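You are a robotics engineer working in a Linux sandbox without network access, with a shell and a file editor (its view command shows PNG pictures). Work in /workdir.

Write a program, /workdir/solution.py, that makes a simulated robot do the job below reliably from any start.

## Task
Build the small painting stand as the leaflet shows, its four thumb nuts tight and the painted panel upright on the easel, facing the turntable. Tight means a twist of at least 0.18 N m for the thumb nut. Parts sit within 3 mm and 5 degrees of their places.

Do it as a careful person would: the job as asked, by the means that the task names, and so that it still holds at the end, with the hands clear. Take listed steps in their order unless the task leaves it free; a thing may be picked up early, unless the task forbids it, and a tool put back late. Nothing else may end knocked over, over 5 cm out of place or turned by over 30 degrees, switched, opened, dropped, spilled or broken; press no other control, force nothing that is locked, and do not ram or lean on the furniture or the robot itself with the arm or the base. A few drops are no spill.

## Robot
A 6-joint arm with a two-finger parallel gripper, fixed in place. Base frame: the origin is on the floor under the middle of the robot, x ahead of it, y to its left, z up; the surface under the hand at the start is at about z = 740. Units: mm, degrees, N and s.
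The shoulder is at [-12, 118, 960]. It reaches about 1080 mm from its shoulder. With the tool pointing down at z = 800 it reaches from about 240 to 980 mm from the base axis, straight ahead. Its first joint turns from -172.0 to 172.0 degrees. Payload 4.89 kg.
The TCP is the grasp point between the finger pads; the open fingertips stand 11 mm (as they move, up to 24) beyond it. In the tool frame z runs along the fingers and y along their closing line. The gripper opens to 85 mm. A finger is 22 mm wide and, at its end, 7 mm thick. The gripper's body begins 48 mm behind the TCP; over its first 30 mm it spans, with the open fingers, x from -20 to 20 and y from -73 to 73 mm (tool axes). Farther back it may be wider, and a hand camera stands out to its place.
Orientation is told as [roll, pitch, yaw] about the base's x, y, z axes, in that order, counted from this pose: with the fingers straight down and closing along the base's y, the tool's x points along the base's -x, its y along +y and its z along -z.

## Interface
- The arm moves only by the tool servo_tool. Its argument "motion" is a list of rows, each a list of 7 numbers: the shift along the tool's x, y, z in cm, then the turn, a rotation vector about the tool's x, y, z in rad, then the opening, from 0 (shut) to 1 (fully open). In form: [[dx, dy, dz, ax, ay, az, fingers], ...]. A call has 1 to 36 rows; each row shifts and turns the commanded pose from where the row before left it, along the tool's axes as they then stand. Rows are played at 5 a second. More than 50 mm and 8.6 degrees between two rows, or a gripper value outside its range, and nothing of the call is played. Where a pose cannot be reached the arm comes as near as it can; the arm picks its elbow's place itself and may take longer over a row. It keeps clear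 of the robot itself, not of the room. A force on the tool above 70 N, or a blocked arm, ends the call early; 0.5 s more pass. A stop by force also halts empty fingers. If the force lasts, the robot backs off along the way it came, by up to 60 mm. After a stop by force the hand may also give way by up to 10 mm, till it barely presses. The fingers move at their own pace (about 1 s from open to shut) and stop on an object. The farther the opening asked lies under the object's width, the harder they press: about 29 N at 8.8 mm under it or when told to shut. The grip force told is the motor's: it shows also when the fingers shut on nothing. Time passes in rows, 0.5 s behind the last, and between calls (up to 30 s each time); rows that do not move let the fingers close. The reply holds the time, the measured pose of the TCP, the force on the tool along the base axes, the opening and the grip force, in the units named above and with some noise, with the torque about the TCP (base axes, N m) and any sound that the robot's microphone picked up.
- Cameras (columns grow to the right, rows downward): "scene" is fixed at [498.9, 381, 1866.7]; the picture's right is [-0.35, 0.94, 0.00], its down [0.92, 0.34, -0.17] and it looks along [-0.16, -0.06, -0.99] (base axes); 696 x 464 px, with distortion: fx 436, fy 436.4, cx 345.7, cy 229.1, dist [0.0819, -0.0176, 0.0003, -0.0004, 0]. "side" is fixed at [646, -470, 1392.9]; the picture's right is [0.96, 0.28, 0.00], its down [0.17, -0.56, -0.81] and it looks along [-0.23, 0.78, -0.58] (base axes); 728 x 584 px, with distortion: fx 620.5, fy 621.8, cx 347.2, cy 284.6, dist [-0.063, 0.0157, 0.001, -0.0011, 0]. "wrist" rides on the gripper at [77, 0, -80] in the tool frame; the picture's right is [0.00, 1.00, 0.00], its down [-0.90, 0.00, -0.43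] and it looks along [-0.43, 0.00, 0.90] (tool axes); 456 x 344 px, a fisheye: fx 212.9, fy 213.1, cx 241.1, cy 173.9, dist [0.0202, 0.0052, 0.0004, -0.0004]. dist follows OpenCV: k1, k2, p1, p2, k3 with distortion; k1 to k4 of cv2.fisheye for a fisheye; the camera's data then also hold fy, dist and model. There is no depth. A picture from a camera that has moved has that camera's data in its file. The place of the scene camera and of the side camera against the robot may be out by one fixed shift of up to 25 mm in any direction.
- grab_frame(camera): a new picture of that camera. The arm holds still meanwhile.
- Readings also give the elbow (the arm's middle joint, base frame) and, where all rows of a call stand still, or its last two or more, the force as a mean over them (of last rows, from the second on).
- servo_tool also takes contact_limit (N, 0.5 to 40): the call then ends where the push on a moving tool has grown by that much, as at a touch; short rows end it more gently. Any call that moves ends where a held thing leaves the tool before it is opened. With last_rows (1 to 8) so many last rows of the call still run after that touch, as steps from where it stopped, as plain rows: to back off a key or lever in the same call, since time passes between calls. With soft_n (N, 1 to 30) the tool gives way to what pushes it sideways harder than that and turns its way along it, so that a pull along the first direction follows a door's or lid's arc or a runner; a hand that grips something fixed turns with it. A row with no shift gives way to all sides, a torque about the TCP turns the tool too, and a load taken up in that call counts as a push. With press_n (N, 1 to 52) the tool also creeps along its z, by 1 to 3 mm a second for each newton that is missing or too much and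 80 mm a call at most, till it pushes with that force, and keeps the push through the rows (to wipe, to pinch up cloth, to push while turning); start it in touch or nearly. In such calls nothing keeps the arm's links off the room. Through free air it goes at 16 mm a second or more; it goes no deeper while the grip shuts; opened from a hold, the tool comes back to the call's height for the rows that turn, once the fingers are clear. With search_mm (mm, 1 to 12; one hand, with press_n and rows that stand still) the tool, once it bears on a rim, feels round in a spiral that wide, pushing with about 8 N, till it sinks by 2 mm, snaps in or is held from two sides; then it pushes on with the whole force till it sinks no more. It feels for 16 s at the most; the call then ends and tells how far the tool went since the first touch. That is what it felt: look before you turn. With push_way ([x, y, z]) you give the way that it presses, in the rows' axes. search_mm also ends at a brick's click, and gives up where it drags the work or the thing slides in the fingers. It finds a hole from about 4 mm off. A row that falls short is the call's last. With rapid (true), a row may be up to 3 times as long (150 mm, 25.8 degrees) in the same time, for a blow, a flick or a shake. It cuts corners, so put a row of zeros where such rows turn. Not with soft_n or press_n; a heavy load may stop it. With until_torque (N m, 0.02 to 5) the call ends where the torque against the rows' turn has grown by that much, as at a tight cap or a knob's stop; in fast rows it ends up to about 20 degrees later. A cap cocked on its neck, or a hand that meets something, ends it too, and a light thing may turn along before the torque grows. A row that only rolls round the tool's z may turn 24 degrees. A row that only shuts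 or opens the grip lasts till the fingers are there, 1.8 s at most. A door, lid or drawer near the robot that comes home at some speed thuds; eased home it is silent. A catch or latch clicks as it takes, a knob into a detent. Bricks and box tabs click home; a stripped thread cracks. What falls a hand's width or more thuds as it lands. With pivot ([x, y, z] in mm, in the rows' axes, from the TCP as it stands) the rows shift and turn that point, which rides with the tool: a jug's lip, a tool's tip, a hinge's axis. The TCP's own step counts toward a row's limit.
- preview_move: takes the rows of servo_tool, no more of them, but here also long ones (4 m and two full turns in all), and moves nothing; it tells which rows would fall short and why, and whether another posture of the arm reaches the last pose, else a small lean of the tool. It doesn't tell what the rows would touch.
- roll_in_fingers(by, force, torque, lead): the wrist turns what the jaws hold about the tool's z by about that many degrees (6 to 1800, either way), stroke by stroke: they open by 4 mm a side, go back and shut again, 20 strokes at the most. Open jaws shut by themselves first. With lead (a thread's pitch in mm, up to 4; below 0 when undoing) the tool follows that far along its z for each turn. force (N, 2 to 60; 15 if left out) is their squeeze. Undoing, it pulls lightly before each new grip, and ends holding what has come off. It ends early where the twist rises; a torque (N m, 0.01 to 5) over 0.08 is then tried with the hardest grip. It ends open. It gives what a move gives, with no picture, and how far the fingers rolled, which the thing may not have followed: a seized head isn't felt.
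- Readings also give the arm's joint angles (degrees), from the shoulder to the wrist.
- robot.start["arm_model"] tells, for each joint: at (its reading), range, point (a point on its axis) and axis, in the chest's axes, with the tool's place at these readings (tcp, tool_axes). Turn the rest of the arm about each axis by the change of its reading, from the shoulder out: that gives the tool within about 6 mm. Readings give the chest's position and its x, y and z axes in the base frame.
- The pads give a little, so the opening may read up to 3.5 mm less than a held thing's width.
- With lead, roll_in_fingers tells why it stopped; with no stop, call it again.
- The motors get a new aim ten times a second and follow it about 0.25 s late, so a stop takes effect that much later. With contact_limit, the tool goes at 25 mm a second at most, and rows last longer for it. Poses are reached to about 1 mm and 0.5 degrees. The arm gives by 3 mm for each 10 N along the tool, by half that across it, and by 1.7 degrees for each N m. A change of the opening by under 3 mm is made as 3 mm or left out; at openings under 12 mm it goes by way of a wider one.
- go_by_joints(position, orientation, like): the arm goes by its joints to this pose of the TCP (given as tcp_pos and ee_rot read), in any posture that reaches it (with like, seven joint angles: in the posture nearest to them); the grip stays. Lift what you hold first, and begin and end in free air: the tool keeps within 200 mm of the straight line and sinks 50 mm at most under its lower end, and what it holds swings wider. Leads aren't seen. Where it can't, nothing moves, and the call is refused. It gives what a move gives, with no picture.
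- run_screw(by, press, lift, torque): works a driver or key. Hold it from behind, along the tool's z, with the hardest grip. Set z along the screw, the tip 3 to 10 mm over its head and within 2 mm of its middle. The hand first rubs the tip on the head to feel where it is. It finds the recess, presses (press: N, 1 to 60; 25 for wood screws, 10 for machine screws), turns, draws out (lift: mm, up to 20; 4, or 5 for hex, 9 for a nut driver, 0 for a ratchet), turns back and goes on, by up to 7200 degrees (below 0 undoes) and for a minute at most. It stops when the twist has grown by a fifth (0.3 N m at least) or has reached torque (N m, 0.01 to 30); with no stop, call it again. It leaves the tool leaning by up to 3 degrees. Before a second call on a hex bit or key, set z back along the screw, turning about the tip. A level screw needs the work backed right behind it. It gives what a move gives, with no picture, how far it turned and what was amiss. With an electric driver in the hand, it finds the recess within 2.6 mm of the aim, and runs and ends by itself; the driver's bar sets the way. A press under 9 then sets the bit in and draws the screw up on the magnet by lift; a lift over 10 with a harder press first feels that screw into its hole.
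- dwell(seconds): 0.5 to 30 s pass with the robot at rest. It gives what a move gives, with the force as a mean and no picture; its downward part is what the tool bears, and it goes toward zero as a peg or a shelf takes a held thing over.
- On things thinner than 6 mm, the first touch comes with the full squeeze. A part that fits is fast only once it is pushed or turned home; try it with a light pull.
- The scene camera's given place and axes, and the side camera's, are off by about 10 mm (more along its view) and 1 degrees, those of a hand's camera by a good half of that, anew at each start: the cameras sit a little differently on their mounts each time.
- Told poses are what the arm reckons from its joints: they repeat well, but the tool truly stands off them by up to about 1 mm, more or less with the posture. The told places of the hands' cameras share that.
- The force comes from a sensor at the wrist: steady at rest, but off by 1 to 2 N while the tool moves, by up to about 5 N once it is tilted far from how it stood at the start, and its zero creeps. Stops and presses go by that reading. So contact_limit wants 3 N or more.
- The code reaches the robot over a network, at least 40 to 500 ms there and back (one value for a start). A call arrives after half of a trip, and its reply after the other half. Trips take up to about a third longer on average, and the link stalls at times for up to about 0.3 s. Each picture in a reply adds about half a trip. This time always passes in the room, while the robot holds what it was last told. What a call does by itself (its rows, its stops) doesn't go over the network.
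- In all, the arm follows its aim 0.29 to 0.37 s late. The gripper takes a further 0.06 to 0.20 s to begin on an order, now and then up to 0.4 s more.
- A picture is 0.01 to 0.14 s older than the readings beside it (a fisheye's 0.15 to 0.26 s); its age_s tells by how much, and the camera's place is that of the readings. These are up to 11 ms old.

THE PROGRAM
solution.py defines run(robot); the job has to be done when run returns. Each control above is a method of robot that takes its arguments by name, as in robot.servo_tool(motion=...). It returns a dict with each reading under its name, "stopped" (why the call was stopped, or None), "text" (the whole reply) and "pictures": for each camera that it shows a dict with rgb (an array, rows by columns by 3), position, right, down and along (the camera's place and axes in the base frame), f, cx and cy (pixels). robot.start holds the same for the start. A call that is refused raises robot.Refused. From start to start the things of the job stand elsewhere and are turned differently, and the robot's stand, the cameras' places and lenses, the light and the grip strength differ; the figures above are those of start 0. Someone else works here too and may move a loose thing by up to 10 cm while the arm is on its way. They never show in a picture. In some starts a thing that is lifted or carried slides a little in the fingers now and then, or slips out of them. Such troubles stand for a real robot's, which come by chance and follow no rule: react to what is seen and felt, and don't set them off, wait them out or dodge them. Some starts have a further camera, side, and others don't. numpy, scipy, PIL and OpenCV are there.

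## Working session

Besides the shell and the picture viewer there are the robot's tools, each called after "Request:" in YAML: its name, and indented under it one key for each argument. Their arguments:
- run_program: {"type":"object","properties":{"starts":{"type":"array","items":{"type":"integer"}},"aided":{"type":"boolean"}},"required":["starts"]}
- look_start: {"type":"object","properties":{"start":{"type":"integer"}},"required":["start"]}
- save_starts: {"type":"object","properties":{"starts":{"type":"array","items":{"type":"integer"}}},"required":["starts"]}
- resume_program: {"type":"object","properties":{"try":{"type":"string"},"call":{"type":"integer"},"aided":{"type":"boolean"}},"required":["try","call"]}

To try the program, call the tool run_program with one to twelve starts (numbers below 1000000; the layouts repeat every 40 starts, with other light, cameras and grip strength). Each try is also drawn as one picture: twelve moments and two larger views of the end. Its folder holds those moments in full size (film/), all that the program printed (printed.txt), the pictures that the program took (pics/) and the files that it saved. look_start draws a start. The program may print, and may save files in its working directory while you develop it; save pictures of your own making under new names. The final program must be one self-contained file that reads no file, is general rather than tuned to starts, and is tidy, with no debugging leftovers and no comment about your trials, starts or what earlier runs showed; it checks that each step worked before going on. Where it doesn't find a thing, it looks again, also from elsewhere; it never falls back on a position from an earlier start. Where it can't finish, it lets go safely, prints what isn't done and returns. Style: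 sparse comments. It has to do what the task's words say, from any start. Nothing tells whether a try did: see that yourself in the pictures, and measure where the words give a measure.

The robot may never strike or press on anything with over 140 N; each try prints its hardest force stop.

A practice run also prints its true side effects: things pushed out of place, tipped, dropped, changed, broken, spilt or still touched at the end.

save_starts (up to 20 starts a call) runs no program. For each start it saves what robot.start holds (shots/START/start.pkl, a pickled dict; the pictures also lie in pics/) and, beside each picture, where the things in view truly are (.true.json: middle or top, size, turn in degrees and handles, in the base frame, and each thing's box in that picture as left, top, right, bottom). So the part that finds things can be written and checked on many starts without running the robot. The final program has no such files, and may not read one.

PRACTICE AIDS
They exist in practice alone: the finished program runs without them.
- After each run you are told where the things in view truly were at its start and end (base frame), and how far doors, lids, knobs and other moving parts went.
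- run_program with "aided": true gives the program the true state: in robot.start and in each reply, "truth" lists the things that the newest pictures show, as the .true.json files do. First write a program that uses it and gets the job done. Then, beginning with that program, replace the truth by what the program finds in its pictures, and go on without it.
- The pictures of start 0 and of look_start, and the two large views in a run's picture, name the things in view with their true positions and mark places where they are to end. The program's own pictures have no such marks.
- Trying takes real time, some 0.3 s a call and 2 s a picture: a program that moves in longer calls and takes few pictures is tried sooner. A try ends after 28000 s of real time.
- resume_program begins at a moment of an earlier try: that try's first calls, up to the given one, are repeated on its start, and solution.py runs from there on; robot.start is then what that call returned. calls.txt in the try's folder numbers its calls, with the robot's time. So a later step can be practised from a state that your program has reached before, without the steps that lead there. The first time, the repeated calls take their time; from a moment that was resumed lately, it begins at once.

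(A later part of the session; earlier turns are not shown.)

```bash
cd /workdir && wc -l src/*.py && cat go.sh lg.sh build.sh && cat tmp/harness.py
```

```text
  235 src/a_geom.py
   11 src/a_zdebug.py
   51 src/b_parts.py
   46 src/base0.py
   95 src/c_hand.py
   42 src/cam0.py
  245 src/d_vision.py
   71 src/e_scan.py
   60 src/f_room.py
  158 src/g_arm.py
  173 src/h_survey.py
  190 src/i_grips.py
   13 src/j_steps.py
  249 src/k_work.py
  154 src/m_job.py
 1793 total
#!/bin/sh
# ./go.sh FROM UPTO [extra]
cd /workdir
( echo "FROM,UPTO=$1,$2"; cat tmp/harness.py $3 ) > tmp/h.py
./build.sh tmp/h.py
#!/bin/sh
# ./lg.sh run [pattern] [width]
grep -v -E "^ *[0-9]+ +[0-9]+ (board|ring|rack|rib|cheek|panel|turntable|cup|dish|bar|nut|pic) " /workdir/runs/$1/log.txt | grep -E "${2:-.}" | sed 's/-0\. /0 /g; s/\. / /g; s/\[ /[/g; s/ \]/]/g; s/^ *//; s/the commanded pose is now the measured one//; s/the tool went since the first touch//; s/ it sank and bears again, or is held from two sides/sank/' | cut -c1-${3:-260}
#!/bin/sh
# ./build.sh [extra file]  -> solution.py
cd /workdir
cat src/[a-y]_*.py $1 > solution.py
python3 -m py_compile solution.py
import pickle,glob,os,traceback
def save(b,name):
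    m=b.arm.mount
    pickle.dump(dict(things=[(t.kind,t.pose,[k for k,s in enumerate(STEPS) if s is t.seat]) for t in b.room.things],table=b.room.table,spots=b.room.spots,
      mount=(m.offsets,m.fix,m.doubt,m.gain),aim=b.arm.aim,opening=b.arm.opening,call=CLOCK[1]),open(name,'wb'))
def load(b,name):
    d=pickle.load(open(name,'rb')); m=b.arm.mount; m.offsets,m.fix,m.doubt,m.gain=d['mount']
    b.room.table,b.room.spots,b.arm.aim,b.arm.opening=d['table'],d['spots'],d['aim'],d['opening']
    for k,T,s in d['things']: b.room.add(k,T).seat=STEPS[s[0]] if s else None
    CLOCK[1]=d['call']
class Spy:
    def __init__(s,r): s.r=r; s.start=r.start; s.Refused=r.Refused
    def __getattr__(s,n):
        def f(**k):
            o=getattr(s.r,n)(**k); CLOCK[1]+=1; CLOCK[0]=o.get('time',CLOCK[0])
            if 'sound' in o.get('text','') or 'heard' in o.get('text',''): note('SOUND',said(o))
            return o
        return f
JOBS=list(range(8))+['t']+list(range(8,16))
def run(robot):
    b=Builder(Spy(robot))
    if FROM: load(b,f'/workdir/runs/{FROM[0]}/ck{FROM[1]}.pkl')
    else: b.survey(); save(b,'ck0.pkl'); note('CK',0)
    for k in range(FROM[1] if FROM else 0,UPTO):
        j=JOBS[k]; note('STEP',k,'tighten' if j=='t' else STEPS[j].kind)
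        try:
            if j=='t': b.tighten()
            else: b.attempt(b.fit_part,STEPS[j])
        except Trouble as e: note('GIVE UP',e); print('trouble',k,e); break
        b.arm.feel(); save(b,f'ck{k+1}.pkl'); note('CK',k+1,'cpu',time.process_time())
```

```bash
cd /workdir && cat src/m_job.py src/j_steps.py
```

```text
# ---------------------------------------------------------------- the job

PITCH, NUT_GRIP, NUT_OPENING = 1.0, 28.4, 36
SNUG, TIGHT = 0.07, 0.26


class Builder(Worker):
    def seat(self, step):
        return self.room.all(step.support)[0].pose @ step.seat

    def follow_stand(self, views, wide=False):
        """Refits the stand's top plate and moves all that is built along with it; true if it is seen."""
        room = self.room
        plate = next((deck for deck in room.all('deck') if deck.seat), room.all('base')[0])
        built = [thing for thing in room.things if thing.seat or thing.kind == 'base']
        others = room.solids(plate, self.held, *built * wide)
        if self.held:
            others += [(self.held.shape, view.tool @ self.hold) for view in views]
        guesses = [levelled(plate.pose)]
        if wide:
            chart = Chart(views, plate.middle, 300, 3.0)
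            guesses += [T if T[:3, 0] @ plate.pose[:3, 0] > 0 else T @ HALF_TURN
                        for _, T in chart.peaks(plate.kind, UPRIGHT, plate.pose[2, 3] - 8, 2)]
        fit = max((Fit(plate.kind, T, views, (2 + 6 * wide, 2 + 6 * wide, 0.5, 0.02, 0.02, 1 + 4 * wide),
                       (9, 7, 5, 3, 2, 1.5) if wide else (2.5, 1.5, 1.5), others) for T in guesses), key=lambda fit: fit.edge)
        note('stand', plate.kind, fit)  #D
        if fit.count < 60:
            return not wide
        if fit.edge < 0.45 + 0.15 * wide or np.linalg.norm(fit.change[:2]) > 1.5 and not wide:
            return False
        change = between(plate.pose, fit.pose, 1 if wide else TRUST) @ inv(plate.pose)
        for thing in built:
            thing.pose = change @ thing.pose
        return True

    def find_stand(self):
        base, views = self.room.all('base')[0], []
        for _ in range(3):
            views.append(self.look_at('base', shifted(base.pose, 30 * Z), views, base, *self.room.all('deck')))
            if len(views) > 1 and self.follow_stand(views, wide=True):
                return
        raise Trouble('the stand is not to be seen')

    def insert(self, step, plan):
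        on_stand = inv(self.seat(step)) @ plan.place
        for search in (3, 4, 6):
            if self.follow_stand([self.hover(self.seat(step) @ on_stand, step.depth)]):
                place = self.seat(step) @ on_stand
                if self.lower(place, step.depth, search):
                    return self.release(plan.place_opening)
                self.arm.move(shifted(self.arm.aim, (step.depth + 15) * upward(place)), step=10, rest=2)
            self.find_stand()
        raise Trouble('it does not go in')

    def confirm(self, thing, step):
        """Looks whether the part sits in its place, and enters it there if it does."""
        views = [self.arm.look()]
        self.follow_stand(views)
        T = self.seat(step)
        for _ in range(3):
            fit = Fit(step.kind, T, views, (2, 2, 1, 1, 1, 0.01 if thing.shape.round else 1),
                      others=self.room.solids(thing))
            note('check', fit, inv(T) @ thing.pose)  #D
            if fit.count > 25 and fit.edge > 0.6 and np.linalg.norm(fit.change[:3]) < 2.5:
                play = to_twist(inv(T) @ fit.pose) * (1, 1, 0, 0, 0, 1) * (step.kind in ('deck', 'ring'))
                thing.pose, thing.seat = T @ from_twist(np.clip(play, -0.6, 0.6)), step
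                return
            views.append(self.look_at(step.kind, T, views, thing))
        raise Trouble('it does not sit in its place')

    def fit_part(self, step):
        thing = self.find(step.kind)
        thing.tries += 1
        for _ in range(4):
            seat = Seat(self.seat(step), step.depth)
            plan = plan_move(self.arm, self.room, thing, seat)
            if not plan:
                raise Trouble('there is no room to grip it')
            self.pick(thing, plan)
            if plan.seat is seat:
                self.insert(step, plan)
                return self.confirm(thing, step)
            self.set_down(plan.place, plan.seat.depth, plan.place_opening)
            if not self.inspect(thing):
                raise Trouble('it is not where it was set down')
        raise Trouble('no grip suits it')

    def reach_nut(self, nut):
        """Puts the open fingers round a nut on its stud; returns the angle that they are free to turn."""
        arm, skin = self.arm, hand_skin(NUT_OPENING)
        T = tool_pose(apply(nut.pose, (0, 0, NUT_GRIP)), heading(nut.pose[:3, 3]))
        last_joint = arm.linkage.solve(T)[0][5]
        around = Obstacles(self.room.solids(*self.room.all('base', 'deck', 'ring', 'nut', 'rib')))
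        poses = [T @ pose(R=turn(Z, q - last_joint)) for q in range(-160, 161, 5)]
        gaps = [arm.clearance(U, skin, around) for U in poses]
        strokes = [(least, [k for k, _ in run]) for least in (3, 5, 8, 14)
                   for clear, run in itertools.groupby(enumerate(gaps), lambda gap: gap[1] > least) if clear]
        _, stroke = max(strokes, key=lambda s: np.sqrt(s[0]) * (len(s[1]) - 1), default=(0, []))
        if len(stroke) < 4:
            raise Trouble('there is no room to turn it')
        self.travel(backed(poses[stroke[0]], 35), NUT_OPENING)
        if arm.move(poses[stroke[0]], contact_limit=8, rest=1):
            raise Trouble('the fingers met something')
        return 5 * (len(stroke) - 1)

    def turn_nut(self, nut, degrees, torque, step):
        """Turns a nut stroke by stroke; returns how far it went and whether it took the torque."""
        arm, stroke = self.arm, self.reach_nut(nut)
        start, total, firm = arm.aim, 0, False
        while total < degrees - 10 and not firm:
            arm.set_fingers(0)
            if abs(arm.width - 25) > 3:
                raise Trouble('the fingers missed it')
            before = arm.reply['joint angles'][6]
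            note('shut', arm.width, arm.force, arm.torque * 10)  #D
            firm = bool(arm.play(arm.rolling(min(stroke, degrees - total), step) + [arm.row()], until_torque=torque))
            turned = arm.reply['joint angles'][6] - before
            note('turn', turned, said(arm.reply)[:90], arm.force, arm.torque * 10, arm.width)  #D
            total += turned
            nut.pose = shifted(nut.pose, -Z * PITCH * turned / 360)
            arm.set_fingers(NUT_OPENING)
            if total < degrees - 10 and not firm:
                goal = shifted(start, -Z * PITCH * total / 360)
                arm.play(arm.rolling(-min(stroke, degrees - total + turned)))
                arm.move(goal, rest=1)
        arm.aim, arm.aim_known = arm.pose, False
        arm.move(backed(arm.aim, 35), rest=1)
        return total, firm

    def gap_under(self, nut):
        return nut.pose[2, 3] - self.seat(nut.seat)[2, 3] + THREAD

    def tighten(self):
        """Runs all four nuts down before any is tightened: one alone would lever the deck up."""
        nuts = [nut for k in (4, 7, 5, 6) for nut in self.room.all('nut') if nut.seat is STEPS[k]]
        for nut in nuts:
            note('RUN', self.turn_nut(nut, (self.gap_under(nut) - 1.0) / PITCH * 360, SNUG, 23), self.gap_under(nut))
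        for torque, degrees, step in ((SNUG, 200, 8), (SNUG, 200, 8), (SNUG, 400, 8), (TIGHT, 300, 3), (TIGHT, 100, 3)):
            for nut in nuts:
                note('TIGHT', torque, self.turn_nut(nut, degrees, torque, step), self.gap_under(nut))

    def attempt(self, job, *arguments):
        for _ in range(5):
            try:
                return job(*arguments)
            except Trouble as trouble:
                note('TROUBLE', repr(trouble))  #D
                last = trouble
                self.recover(trouble)
                if isinstance(trouble, Lost):
                    break
        raise last


# ---------------------------------------------------------------- the leaflet's steps

Step = collections.namedtuple('Step', 'kind support seat depth')
STEPS = ([Step('rib', 'base', pose((x, 0, 0)), 5) for x in (70, -70)]
         + [Step('deck', 'base', pose((0, 0, DECK_TOP)), 27), Step('ring', 'base', pose((70, 0, RING_TOP)), 19)]
         + [Step('nut', 'base', pose((x, y, z + THREAD)), STUD - THREAD) for x, y, z in NUT_SEATS]
         + [Step('cheek', 'deck', pose((x, CHEEK_Y, 0)), 12) for x in (48, -48)]
         + [Step('bar', 'deck', pose((0, CHEEK_Y + y, z)), 20) for y, z in ((28.9, 28), (10.5, 100))]
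         + [Step('cup', 'ring', pose((46, -40, -26)), 26), Step('dish', 'ring', pose((40, 40, -6)), 6),
            Step('turntable', 'deck', pose((0, -58, -8)), 8),
            Step('panel', 'deck', pose((0, 35.8, 10.4), turn(X, -EASEL_LEAN)), 18)])
```

```bash
cd /workdir && cat src/k_work.py src/g_arm.py
```

```text
# ---------------------------------------------------------------- looking, picking and placing

TABLE, TALLEST = 740, 190
SURE, TRUST = 0.6, 0.5
SWEEPS = ((640, 300, 90), (560, 280, 0), (720, 280, -90))


class Worker:
    def __init__(self, robot):
        self.arm = Arm(robot)
        self.room = Room(TABLE)
        self.held = self.hold = self.held_width = self.origin = None

    def points(self, opening=None):
        if self.held:
            return np.vstack([hand_skin(self.arm.width), apply(self.hold, self.held.shape.P)])
        return hand_skin(opening or self.arm.width)

    def obstacles(self):
        return Obstacles(self.room.solids(self.held), self.room.table)

    def travel(self, goal, opening=None, obstacles=None):
        """Goes to the goal by a clear way; empty fingers arrive with the given opening."""
        arm, opening = self.arm, None if self.held else opening
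        arm.renew_aim()
        if opening and opening < arm.width - 2:
            arm.set_fingers(opening)
        path = arm.route(arm.aim, goal, self.points(), obstacles or self.obstacles())
        if not path:
            raise Trouble('there is no clear way')
        if arm.move(*path, step=48, rest=2):
            raise Trouble('the hand met something on its way')
        if opening and opening > arm.width + 2:
            arm.set_fingers(opening)
        if self.held and arm.width < self.held_width - min(3.0, 0.7 * self.held_width):
            raise Slipped('it slipped out of the fingers')

    def sweep(self, azimuth, radius, height, roll):
        """Pictures of the whole work area, from above all that stands there."""
        views, above = [], Obstacles(self.room.solids(self.held), self.room.table + TALLEST)
        for offset in sorted(np.linspace(-41, 49, 8), reverse=heading(self.arm.aim[:3, 3]) >= azimuth - 10):
            self.travel(from_polar((radius, azimuth + offset, self.room.table + height, 0, 0, roll)), FULL_OPEN, above)
            views.append(self.arm.look())
        return views

    def survey(self):
        arm, room = self.arm, self.room
        azimuth, above = heading(arm.pose[:3, 3]), Obstacles([], room.table + TALLEST)
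        for offset in (0, -30, 30, -60, 60, None):
            view = arm.look()
            peaks = Chart([view], view.tool[:3, 3], 600, 4.0).peaks('base', UPRIGHT, room.table + 3, 3)
            fits = [Fit('base', T, [view], (15, 15, 15, 1.5, 1.5, 5), (8, 5, 3, 2)) for _, T in peaks]
            fits = [fit for fit in fits if fit.edge * min(1, fit.count / 280) > 0.8]
            if fits:
                break
            if offset is None:
                raise Trouble('the base plate is not to be seen')
            self.travel(from_polar((640, azimuth + offset, room.table + 420, 0, 8, 0)), obstacles=above)
        base = best(fits).pose
        azimuth = heading(base[:3, 3])
        views = self.sweep(azimuth, *SWEEPS[0])
        for yaw, slant in ((70, 55), (20, 5), (-50, 50), (-110, 10), (-170, 35)):
            T = arm.viewpoint(base[:3, 3], azimuth + yaw, slant, (350 - slant) / np.cos(np.radians(slant)))
            if arm.route(arm.aim, T, self.points(), above):
                self.travel(T, obstacles=above)
                views.append(arm.look())
        take_stock(room, views, base)
        base, close = room.all('base')[0], []
        for _ in range(3):
            close.append(self.look_at('base', base.pose, close, base, distance=160))
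        bodies = [(thing.kind, thing.pose) for thing in room.all('base', 'deck')]
        note('fix', arm.mount.fix, base.pose)  #D
        base.pose = levelled(calibrate(arm.mount, bodies, views + close)[0][0])
        note('fix', arm.mount.fix, base.pose)  #D

    def look_at(self, kind, T, earlier, *without, distance=None):
        """A close picture of the part at T, from another side than the earlier ones."""
        arm, shape, obstacles = self.arm, SHAPES[kind], self.obstacles()
        target, P, options = apply(T, shape.middle), apply(T, shape.P[::len(shape.P) // 24]), []
        for yaw, slant, far in itertools.product(range(0, 360, 30), (14, 28, 42), (1, 1.3, 1.7, 2.2)):
            U = arm.viewpoint(target, yaw, slant, far * (distance or 150 + shape.radius))
            eye = (U @ CAMERA)[:3, 3]
            parallax = min([angle(eye - target, view.camera[:3, 3] - target) for view in earlier], default=50)
            options.append((apart(arm.aim, U)[1] / 100 + 2 * far + 4 * ramp(parallax, 50, 10), U, eye))
        options.sort(key=lambda option: option[0])
        for allowed in (0.15, 0.5, 1):
            for _, U, eye in options:
                if arm.clearance(U, self.points(FULL_OPEN), obstacles) < 22:
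                    continue
                hidden = np.any([other.hides(apply(inv(V), P), apply(inv(V), eye))
                                 for other, V in self.room.solids(self.held, *without)], axis=0)
                if hidden.mean() <= allowed and arm.route(arm.aim, U, self.points(), obstacles):
                    self.travel(U, FULL_OPEN)
                    return arm.look()
        raise Trouble('it cannot be seen from anywhere')

    def inspect(self, thing):
        """Looks for the loose part where it is thought to be and round there; true if it is found."""
        views = [self.look_at(thing.kind, thing.pose, [], thing)]
        for _ in range(3):
            views.append(self.look_at(thing.kind, thing.pose, views, thing))
            fit, before = identify(self.room, thing, views), thing.middle
            note('inspect', thing.kind, fit)  #D
            if not fit or fit.score < 0.3:
                break
            thing.pose = painted_first(fit.pose, views) if thing.kind == 'panel' else fit.pose
            if np.linalg.norm(thing.middle - before) > 30:
                views = [self.look_at(thing.kind, thing.pose, [], thing)]
            elif fit.score > SURE:
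                return True
        return False

    def search(self, kind):
        """Looks over the whole table again and enters the likely places of a part, one by one."""
        room = self.room
        middle = room.all('base')[0].middle
        for sweep in SWEEPS:
            chart = Chart(self.sweep(heading(middle), *sweep), unit(middle * (1, 1, 0)) * 580, 620, 2.5)
            tried = []
            for fit in find_loose(room, chart, kind, 5 + len(room.all(kind))):
                p = apply(fit.pose, SHAPES[kind].middle)
                if len(tried) < 3 and all(np.linalg.norm(p - q) > 40 for q in tried) and not intrudes(room, fit):
                    tried.append(p)
                    note('candidate', kind, fit)  #D
                    yield room.add(kind, fit.pose)

    def find(self, kind):
        """A loose part of the kind, seen from close by; the one with the most room above it comes first."""
        def awkward(thing):
            return thing.tries, -Obstacles(self.room.solids(thing)).gap(thing.middle[None] + (0, 0, 90), 90)

        known = sorted((thing for thing in self.room.all(kind) if not thing.seat), key=awkward)
        for thing in itertools.chain(known, self.search(kind)):
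            if np.hypot(*thing.middle[:2]) < 1080 and self.inspect(thing):
                return thing
            self.room.things.remove(thing)
        raise Lost('it is not to be found')

    def pick(self, thing, plan):
        arm, grip = self.arm, plan.grip
        self.travel(backed(plan.pick @ grip.pose), plan.pick_opening)
        fit = Fit(thing.kind, plan.pick, [arm.look()], (1, 1, 0.3, 0.1, 0.1, 0.01 if thing.shape.round else 0.5),
                  others=self.room.solids(thing))
        note('pick', fit, plan.cost, grip.pose)  #D
        if fit.count > 20 and fit.score < 0.45:
            raise Trouble('it is no longer where it was')
        T = between(plan.pick, fit.pose, TRUST) @ grip.pose
        if (arm.move(backed(T, 30), contact_limit=10) or arm.move(backed(T, 6), contact_limit=8)
                or arm.move(T, step=2, contact_limit=8, rest=1)):
            note('touch', to_twist(inv(T) @ arm.pose), arm.force)  #D
            if apart(arm.pose, T)[0] > 3:
                thing.bad_grips.append(T)
                arm.move(backed(T), rest=2)
                raise Trouble('the fingers met something')
        arm.set_fingers(0)
        arm.play([arm.row()] * 2)
        note('grip', arm.width, arm.squeeze, arm.force, to_twist(inv(T) @ arm.pose))  #D
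        if not -3.8 < arm.width - grip.width < 1.5:
            thing.bad_grips.append(T)
            arm.set_fingers(max(plan.pick_opening, arm.width + 6))
            arm.move(backed(T), rest=2)
            raise Trouble('the grip missed it')
        error = to_twist(inv(arm.pose) @ T) * (1, 0, 1, 0, 1, 0)
        self.held, self.hold, self.held_width = thing, from_twist(error) @ inv(grip.pose), arm.width
        self.origin = fit.pose, plan.pick_opening
        arm.move(shifted(T, 15 * upward(plan.pick)), step=8)
        arm.move(shifted(T, 35 * upward(plan.pick)))

    def measure_hold(self, view):
        """Finds how the part really sits in the fingers; it may have slid or swung there."""
        kind, pads = self.held.kind, view.tool @ pose((0, 0, 16))

        def fitted(slide, swing, sigma=(1.5, 0.7, 1.5, 0.3, 2, 0.4)):
            T = pads @ pose((0, 0, slide), turn(Y, swing)) @ inv(pads) @ view.tool @ self.hold
            return Fit(kind, T, [view], sigma, (6, 4, 3, 2, 1.5), about=pads)

        fit, free = fitted(0, 0, (1, 0.7, 0.03, 0.1, 0.2, 0.3)), fitted(0, 0)
        note('hold', fit, free)  #D
        if free.edge < 0.75:
            free = max([free] + [fitted(slide, swing) for slide in (0, 4, 8) for swing in (0, -6, 6, -14, 14)],
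                       key=lambda fit: fit.edge)
            note('hold again', free)  #D
        if free.edge > fit.edge + 0.15 or free.edge > 0.7 and max(apart(fit.pose, free.pose)) > 2.5:
            self.hold = inv(view.tool) @ free.pose
        elif fit.edge > 0.5:
            self.hold = between(self.hold, inv(view.tool) @ fit.pose, 1 if max(abs(fit.change)) > 1.5 else TRUST)

    def lower(self, place, depth, search):
        """Lets the held part down into its place, feeling for the opening where it meets a rim."""
        arm, up = self.arm, upward(place)
        T = place @ inv(self.hold)

        def short():
            return (arm.pose[:3, 3] - T[:3, 3]) @ up

        stopped = arm.move(shifted(T, (depth + 4) * up), contact_limit=8, rest=2)
        note('entry', bool(stopped), short(), to_twist(inv(place) @ arm.pose @ self.hold), arm.force)  #D
        if stopped and short() > depth + 6:
            return False
        stopped = arm.move(shifted(T, -4 * up), step=1.5, contact_limit=6)
        note('down', bool(stopped), short(), to_twist(inv(place) @ arm.pose @ self.hold), arm.force, arm.torque)  #D
        for _ in range(2):
            if short() < 1.8 or not search:
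                break
            way = [float(v) for v in -up @ arm.pose[:3, :3]]
            arm.play([arm.row()] * 10, press_n=12, search_mm=search, push_way=way)
            note('search', said(arm.reply), short(), to_twist(inv(place) @ arm.pose @ self.hold), arm.force)  #D
        return short() < (2 if search else 6)

    def release(self, opening):
        arm, thing = self.arm, self.held
        thing.pose, self.held = arm.pose @ self.hold, None
        arm.set_fingers(opening)
        arm.move(backed(arm.aim), rest=2)

    def hover(self, place, depth):
        """Carries the held part to just above its place and takes a picture there."""
        self.travel(shifted(place, (depth + 15) * upward(place)) @ inv(self.hold))
        view = self.arm.look()
        self.measure_hold(view)
        return view

    def set_down(self, place, depth, opening):
        self.hover(place, depth)
        if not self.lower(place, depth, 3 if depth else 0):
            self.arm.move(shifted(self.arm.aim, (depth + 15) * upward(place)), rest=2)
            raise Trouble('it cannot be set down')
        self.release(opening)

    def recover(self, trouble):
        """Leaves the hand empty and in free air."""
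        arm = self.arm
        if self.held and not isinstance(trouble, Slipped):
            try:
                return self.set_down(self.origin[0], 14 * (self.held.kind in ('cheek', 'panel')), self.origin[1])
            except Slipped:
                pass
            except Trouble:
                arm.move(shifted(arm.aim, (self.room.table - apply(arm.aim, self.points())[:, 2].min()) * Z),
                         contact_limit=5)
        if self.held:
            thing, self.held = self.held, None
            thing.pose = arm.pose @ self.hold
            thing.pose = resting(thing.kind, thing.pose[:3, :3], *thing.middle[:2], self.room.floor(thing.middle, thing))
        if arm.opening < arm.width + 2:
            arm.set_fingers(arm.width + 12)
        arm.move(shifted(arm.aim, 50 * Z), contact_limit=15, rest=2)


# ---------------------------------------------------------------- moving

class Slipped(Trouble):
    """The held part left the fingers."""


class Lost(Trouble):
    """A part is nowhere to be seen."""


def reading_pose(reply):
    return pose(reply['tcp_pos'], Rotation.from_euler('xyz', reply['ee_rot'], degrees=True).as_matrix() @ DOWN)


def from_polar(v):
    radius, azimuth, z, lean_x, lean_y, roll = v
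    return level(0, 0, z, azimuth) @ pose((radius, 0, 0), turn((lean_x, lean_y, 0), 1) @ turn(Z, roll) @ DOWN)


def apart(A, B):
    d = to_twist(inv(A) @ B)
    return np.linalg.norm(d[:3]), np.linalg.norm(d[3:])


class Arm:
    """Turns poses into rows, and keeps track of the commanded pose (aim) beside the measured one."""

    def __init__(self, robot):
        self.robot, self.linkage = robot, Linkage(robot.start)
        self.read(robot.start)
        self.aim, self.aim_known, self.opening, self.mount = self.pose, False, self.width, Mount()

    def read(self, reply):
        self.reply, self.pose = reply, reading_pose(reply)
        self.force, self.torque = np.array(reply['wrist_force']), np.array(reply['wrist_torque'])
        self.width, self.squeeze = reply['gripper_width'], reply['finger_force']
        return reply['stopped']

    def row(self, step=np.zeros(6)):
        return [float(v) for v in (*step[:3] / 10, *np.radians(step[3:]), min(1.0, self.opening / FULL_OPEN))]

    def play(self, rows, **options):
        stopped = self.read(self.robot.servo_tool(motion=rows, **options))
        if stopped or 'press_n' in options or 'soft_n' in options:
            self.aim, self.aim_known = self.pose, False
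        if stopped and 'left the tool' in stopped:
            raise Slipped('it slipped out of the fingers')
        return stopped

    def move(self, *path, step=40.0, rest=0, **options):
        """Goes through the poses in straight lines; returns why it stopped early, or None."""
        stops = [self.aim]
        for T in path:
            last = stops[-1]
            shift, swing = apart(last, T)
            count = int(max(shift / step, swing / 8.4)) + 1
            stops += [between(last, T, (k + 1) / count) for k in range(count)]
        stops += stops[-1:] * rest
        for first in range(0, len(stops) - 1, 36):
            part = stops[first:first + 37]
            stopped = self.play([self.row(to_twist(inv(a) @ b)) for a, b in zip(part, part[1:])], **options)
            if stopped:
                return stopped
            self.aim = part[-1]
            shift, swing = apart(self.aim, self.pose)
            if shift > 15 or swing > 8 or 'out of reach' in self.reply['text']:
                self.aim, self.aim_known = self.pose, False
                raise Trouble('the arm fell short of its aim')
        return None

    def rolling(self, degrees, step=23.0):
        count = int(np.ceil(abs(degrees) / step))
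        return [self.row(np.r_[0, 0, 0, Z * degrees / count])] * count

    def renew_aim(self):
        """Makes the commanded pose known again, by ordering the arm to where it stands."""
        if not self.aim_known or apart(self.aim, self.pose)[0] > 2:
            self.aim, reply = self.pose, self.reply
            try:
                self.read(self.robot.go_by_joints(position=reply['tcp_pos'], orientation=reply['ee_rot'],
                                                  like=reply['joint angles']))
            except self.robot.Refused:
                return
            self.aim_known = True

    def set_fingers(self, opening):
        self.opening = float(np.clip(opening, 0, FULL_OPEN))
        self.play([self.row()])

    def feel(self):
        self.read(self.robot.dwell(seconds=0.5))
        return self.force

    def look(self):
        picture = self.robot.grab_frame(camera='wrist')['pictures']['wrist']
        self.mount.offsets.append(picture['position'] - (self.pose @ CAMERA)[:3, 3])
        note('pic', self.pose)  #D
        return View(picture, self.mount, self.width)

    def viewpoint(self, target, yaw, slant, distance):
        """The tool pose whose camera sees target along yaw, slant degrees off straight down."""
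        T = tool_pose((0, 0, 0), yaw, slant - angle(CAMERA[:3, 2], Z))
        return shifted(T, target - apply(T @ CAMERA, (0, 0, distance)))

    def clearance(self, T, points, obstacles, limit=25.0):
        """How far the tool's points and the wrist stay off the obstacles; negative where out of reach."""
        solution = self.linkage.solve(T)
        if solution is None:
            return -99.0
        return min(obstacles.gap(apply(T, points), limit), obstacles.gap(solution[1], limit + WRIST) - WRIST)

    def polar(self, T):
        """Radius, azimuth, height, lean and roll, the roll counted as the last joint turns."""
        azimuth = heading(T[:3, 3])
        R = turn(Z, -azimuth) @ T[:3, :3]
        lean = aligning(-Z, R[:, 2])
        solution = self.linkage.solve(T, margin=-3)
        near = -12 - solution[0][5] if solution else -12
        roll = near + wrap(heading((lean.T @ R @ DOWN)[:, 0]) - near)
        return np.r_[np.hypot(*T[:2, 3]), azimuth, T[2, 3], to_twist(pose(R=lean))[3:5], roll]

    def within_reach(self, v):
        for shift in (0, 15, 30, 50, 75, 100, 130, 160):
            T = from_polar(v + np.eye(6)[0] * shift * np.sign(650 - v[0]))
            if self.linkage.solve(T):
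                break
        return T

    def route(self, start, goal, points, obstacles):
        """The lowest clear way from start to goal, round the robot's axis; None if there is none."""
        a, b = self.polar(start), self.polar(goal)
        ends = [(T, min(8.0, self.clearance(T, points, obstacles)), apply(T, points)[:, 2].min())
                for T in (start, goal)]

        def clear(T):
            gap, low = 20, obstacles.table + 62
            for end, end_gap, end_low in ends:
                away = np.linalg.norm(T[:2, 3] - end[:2, 3]) + apart(T, end)[1]
                gap, low = min(gap, end_gap - 1 + 0.4 * away), min(low, end_low - 2 + 0.6 * away)
            return apply(T, points)[:, 2].min() > low and self.clearance(T, points, obstacles) > max(gap, -2)

        for rise in (None, 0, 30, 60, 100, 150, 210, 280):
            corners = [a, b]
            if rise is not None:
                corners[1:1] = [np.r_[v[:2], max(a[2], b[2]) + rise, v[3:]] for v in (a, b)]
            path = []
            for p, q in zip(corners, corners[1:]):
                d = np.abs(q - p)
                way = np.linalg.norm([d[0], np.radians(d[1]) * max(p[0], q[0]), d[2]])
                swing = np.linalg.norm([d[3], d[4], q[5] + q[1] - p[5] - p[1]])
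                count = int(np.ceil(max(way / 44, swing / 8) - 0.01))
                leg = [self.within_reach(p + (q - p) * (k + 1) / count) for k in range(count)]
                path += leg + leg[-1:]
            if all(map(clear, path)):
                return path[:-2] + [goal]
        return None
```

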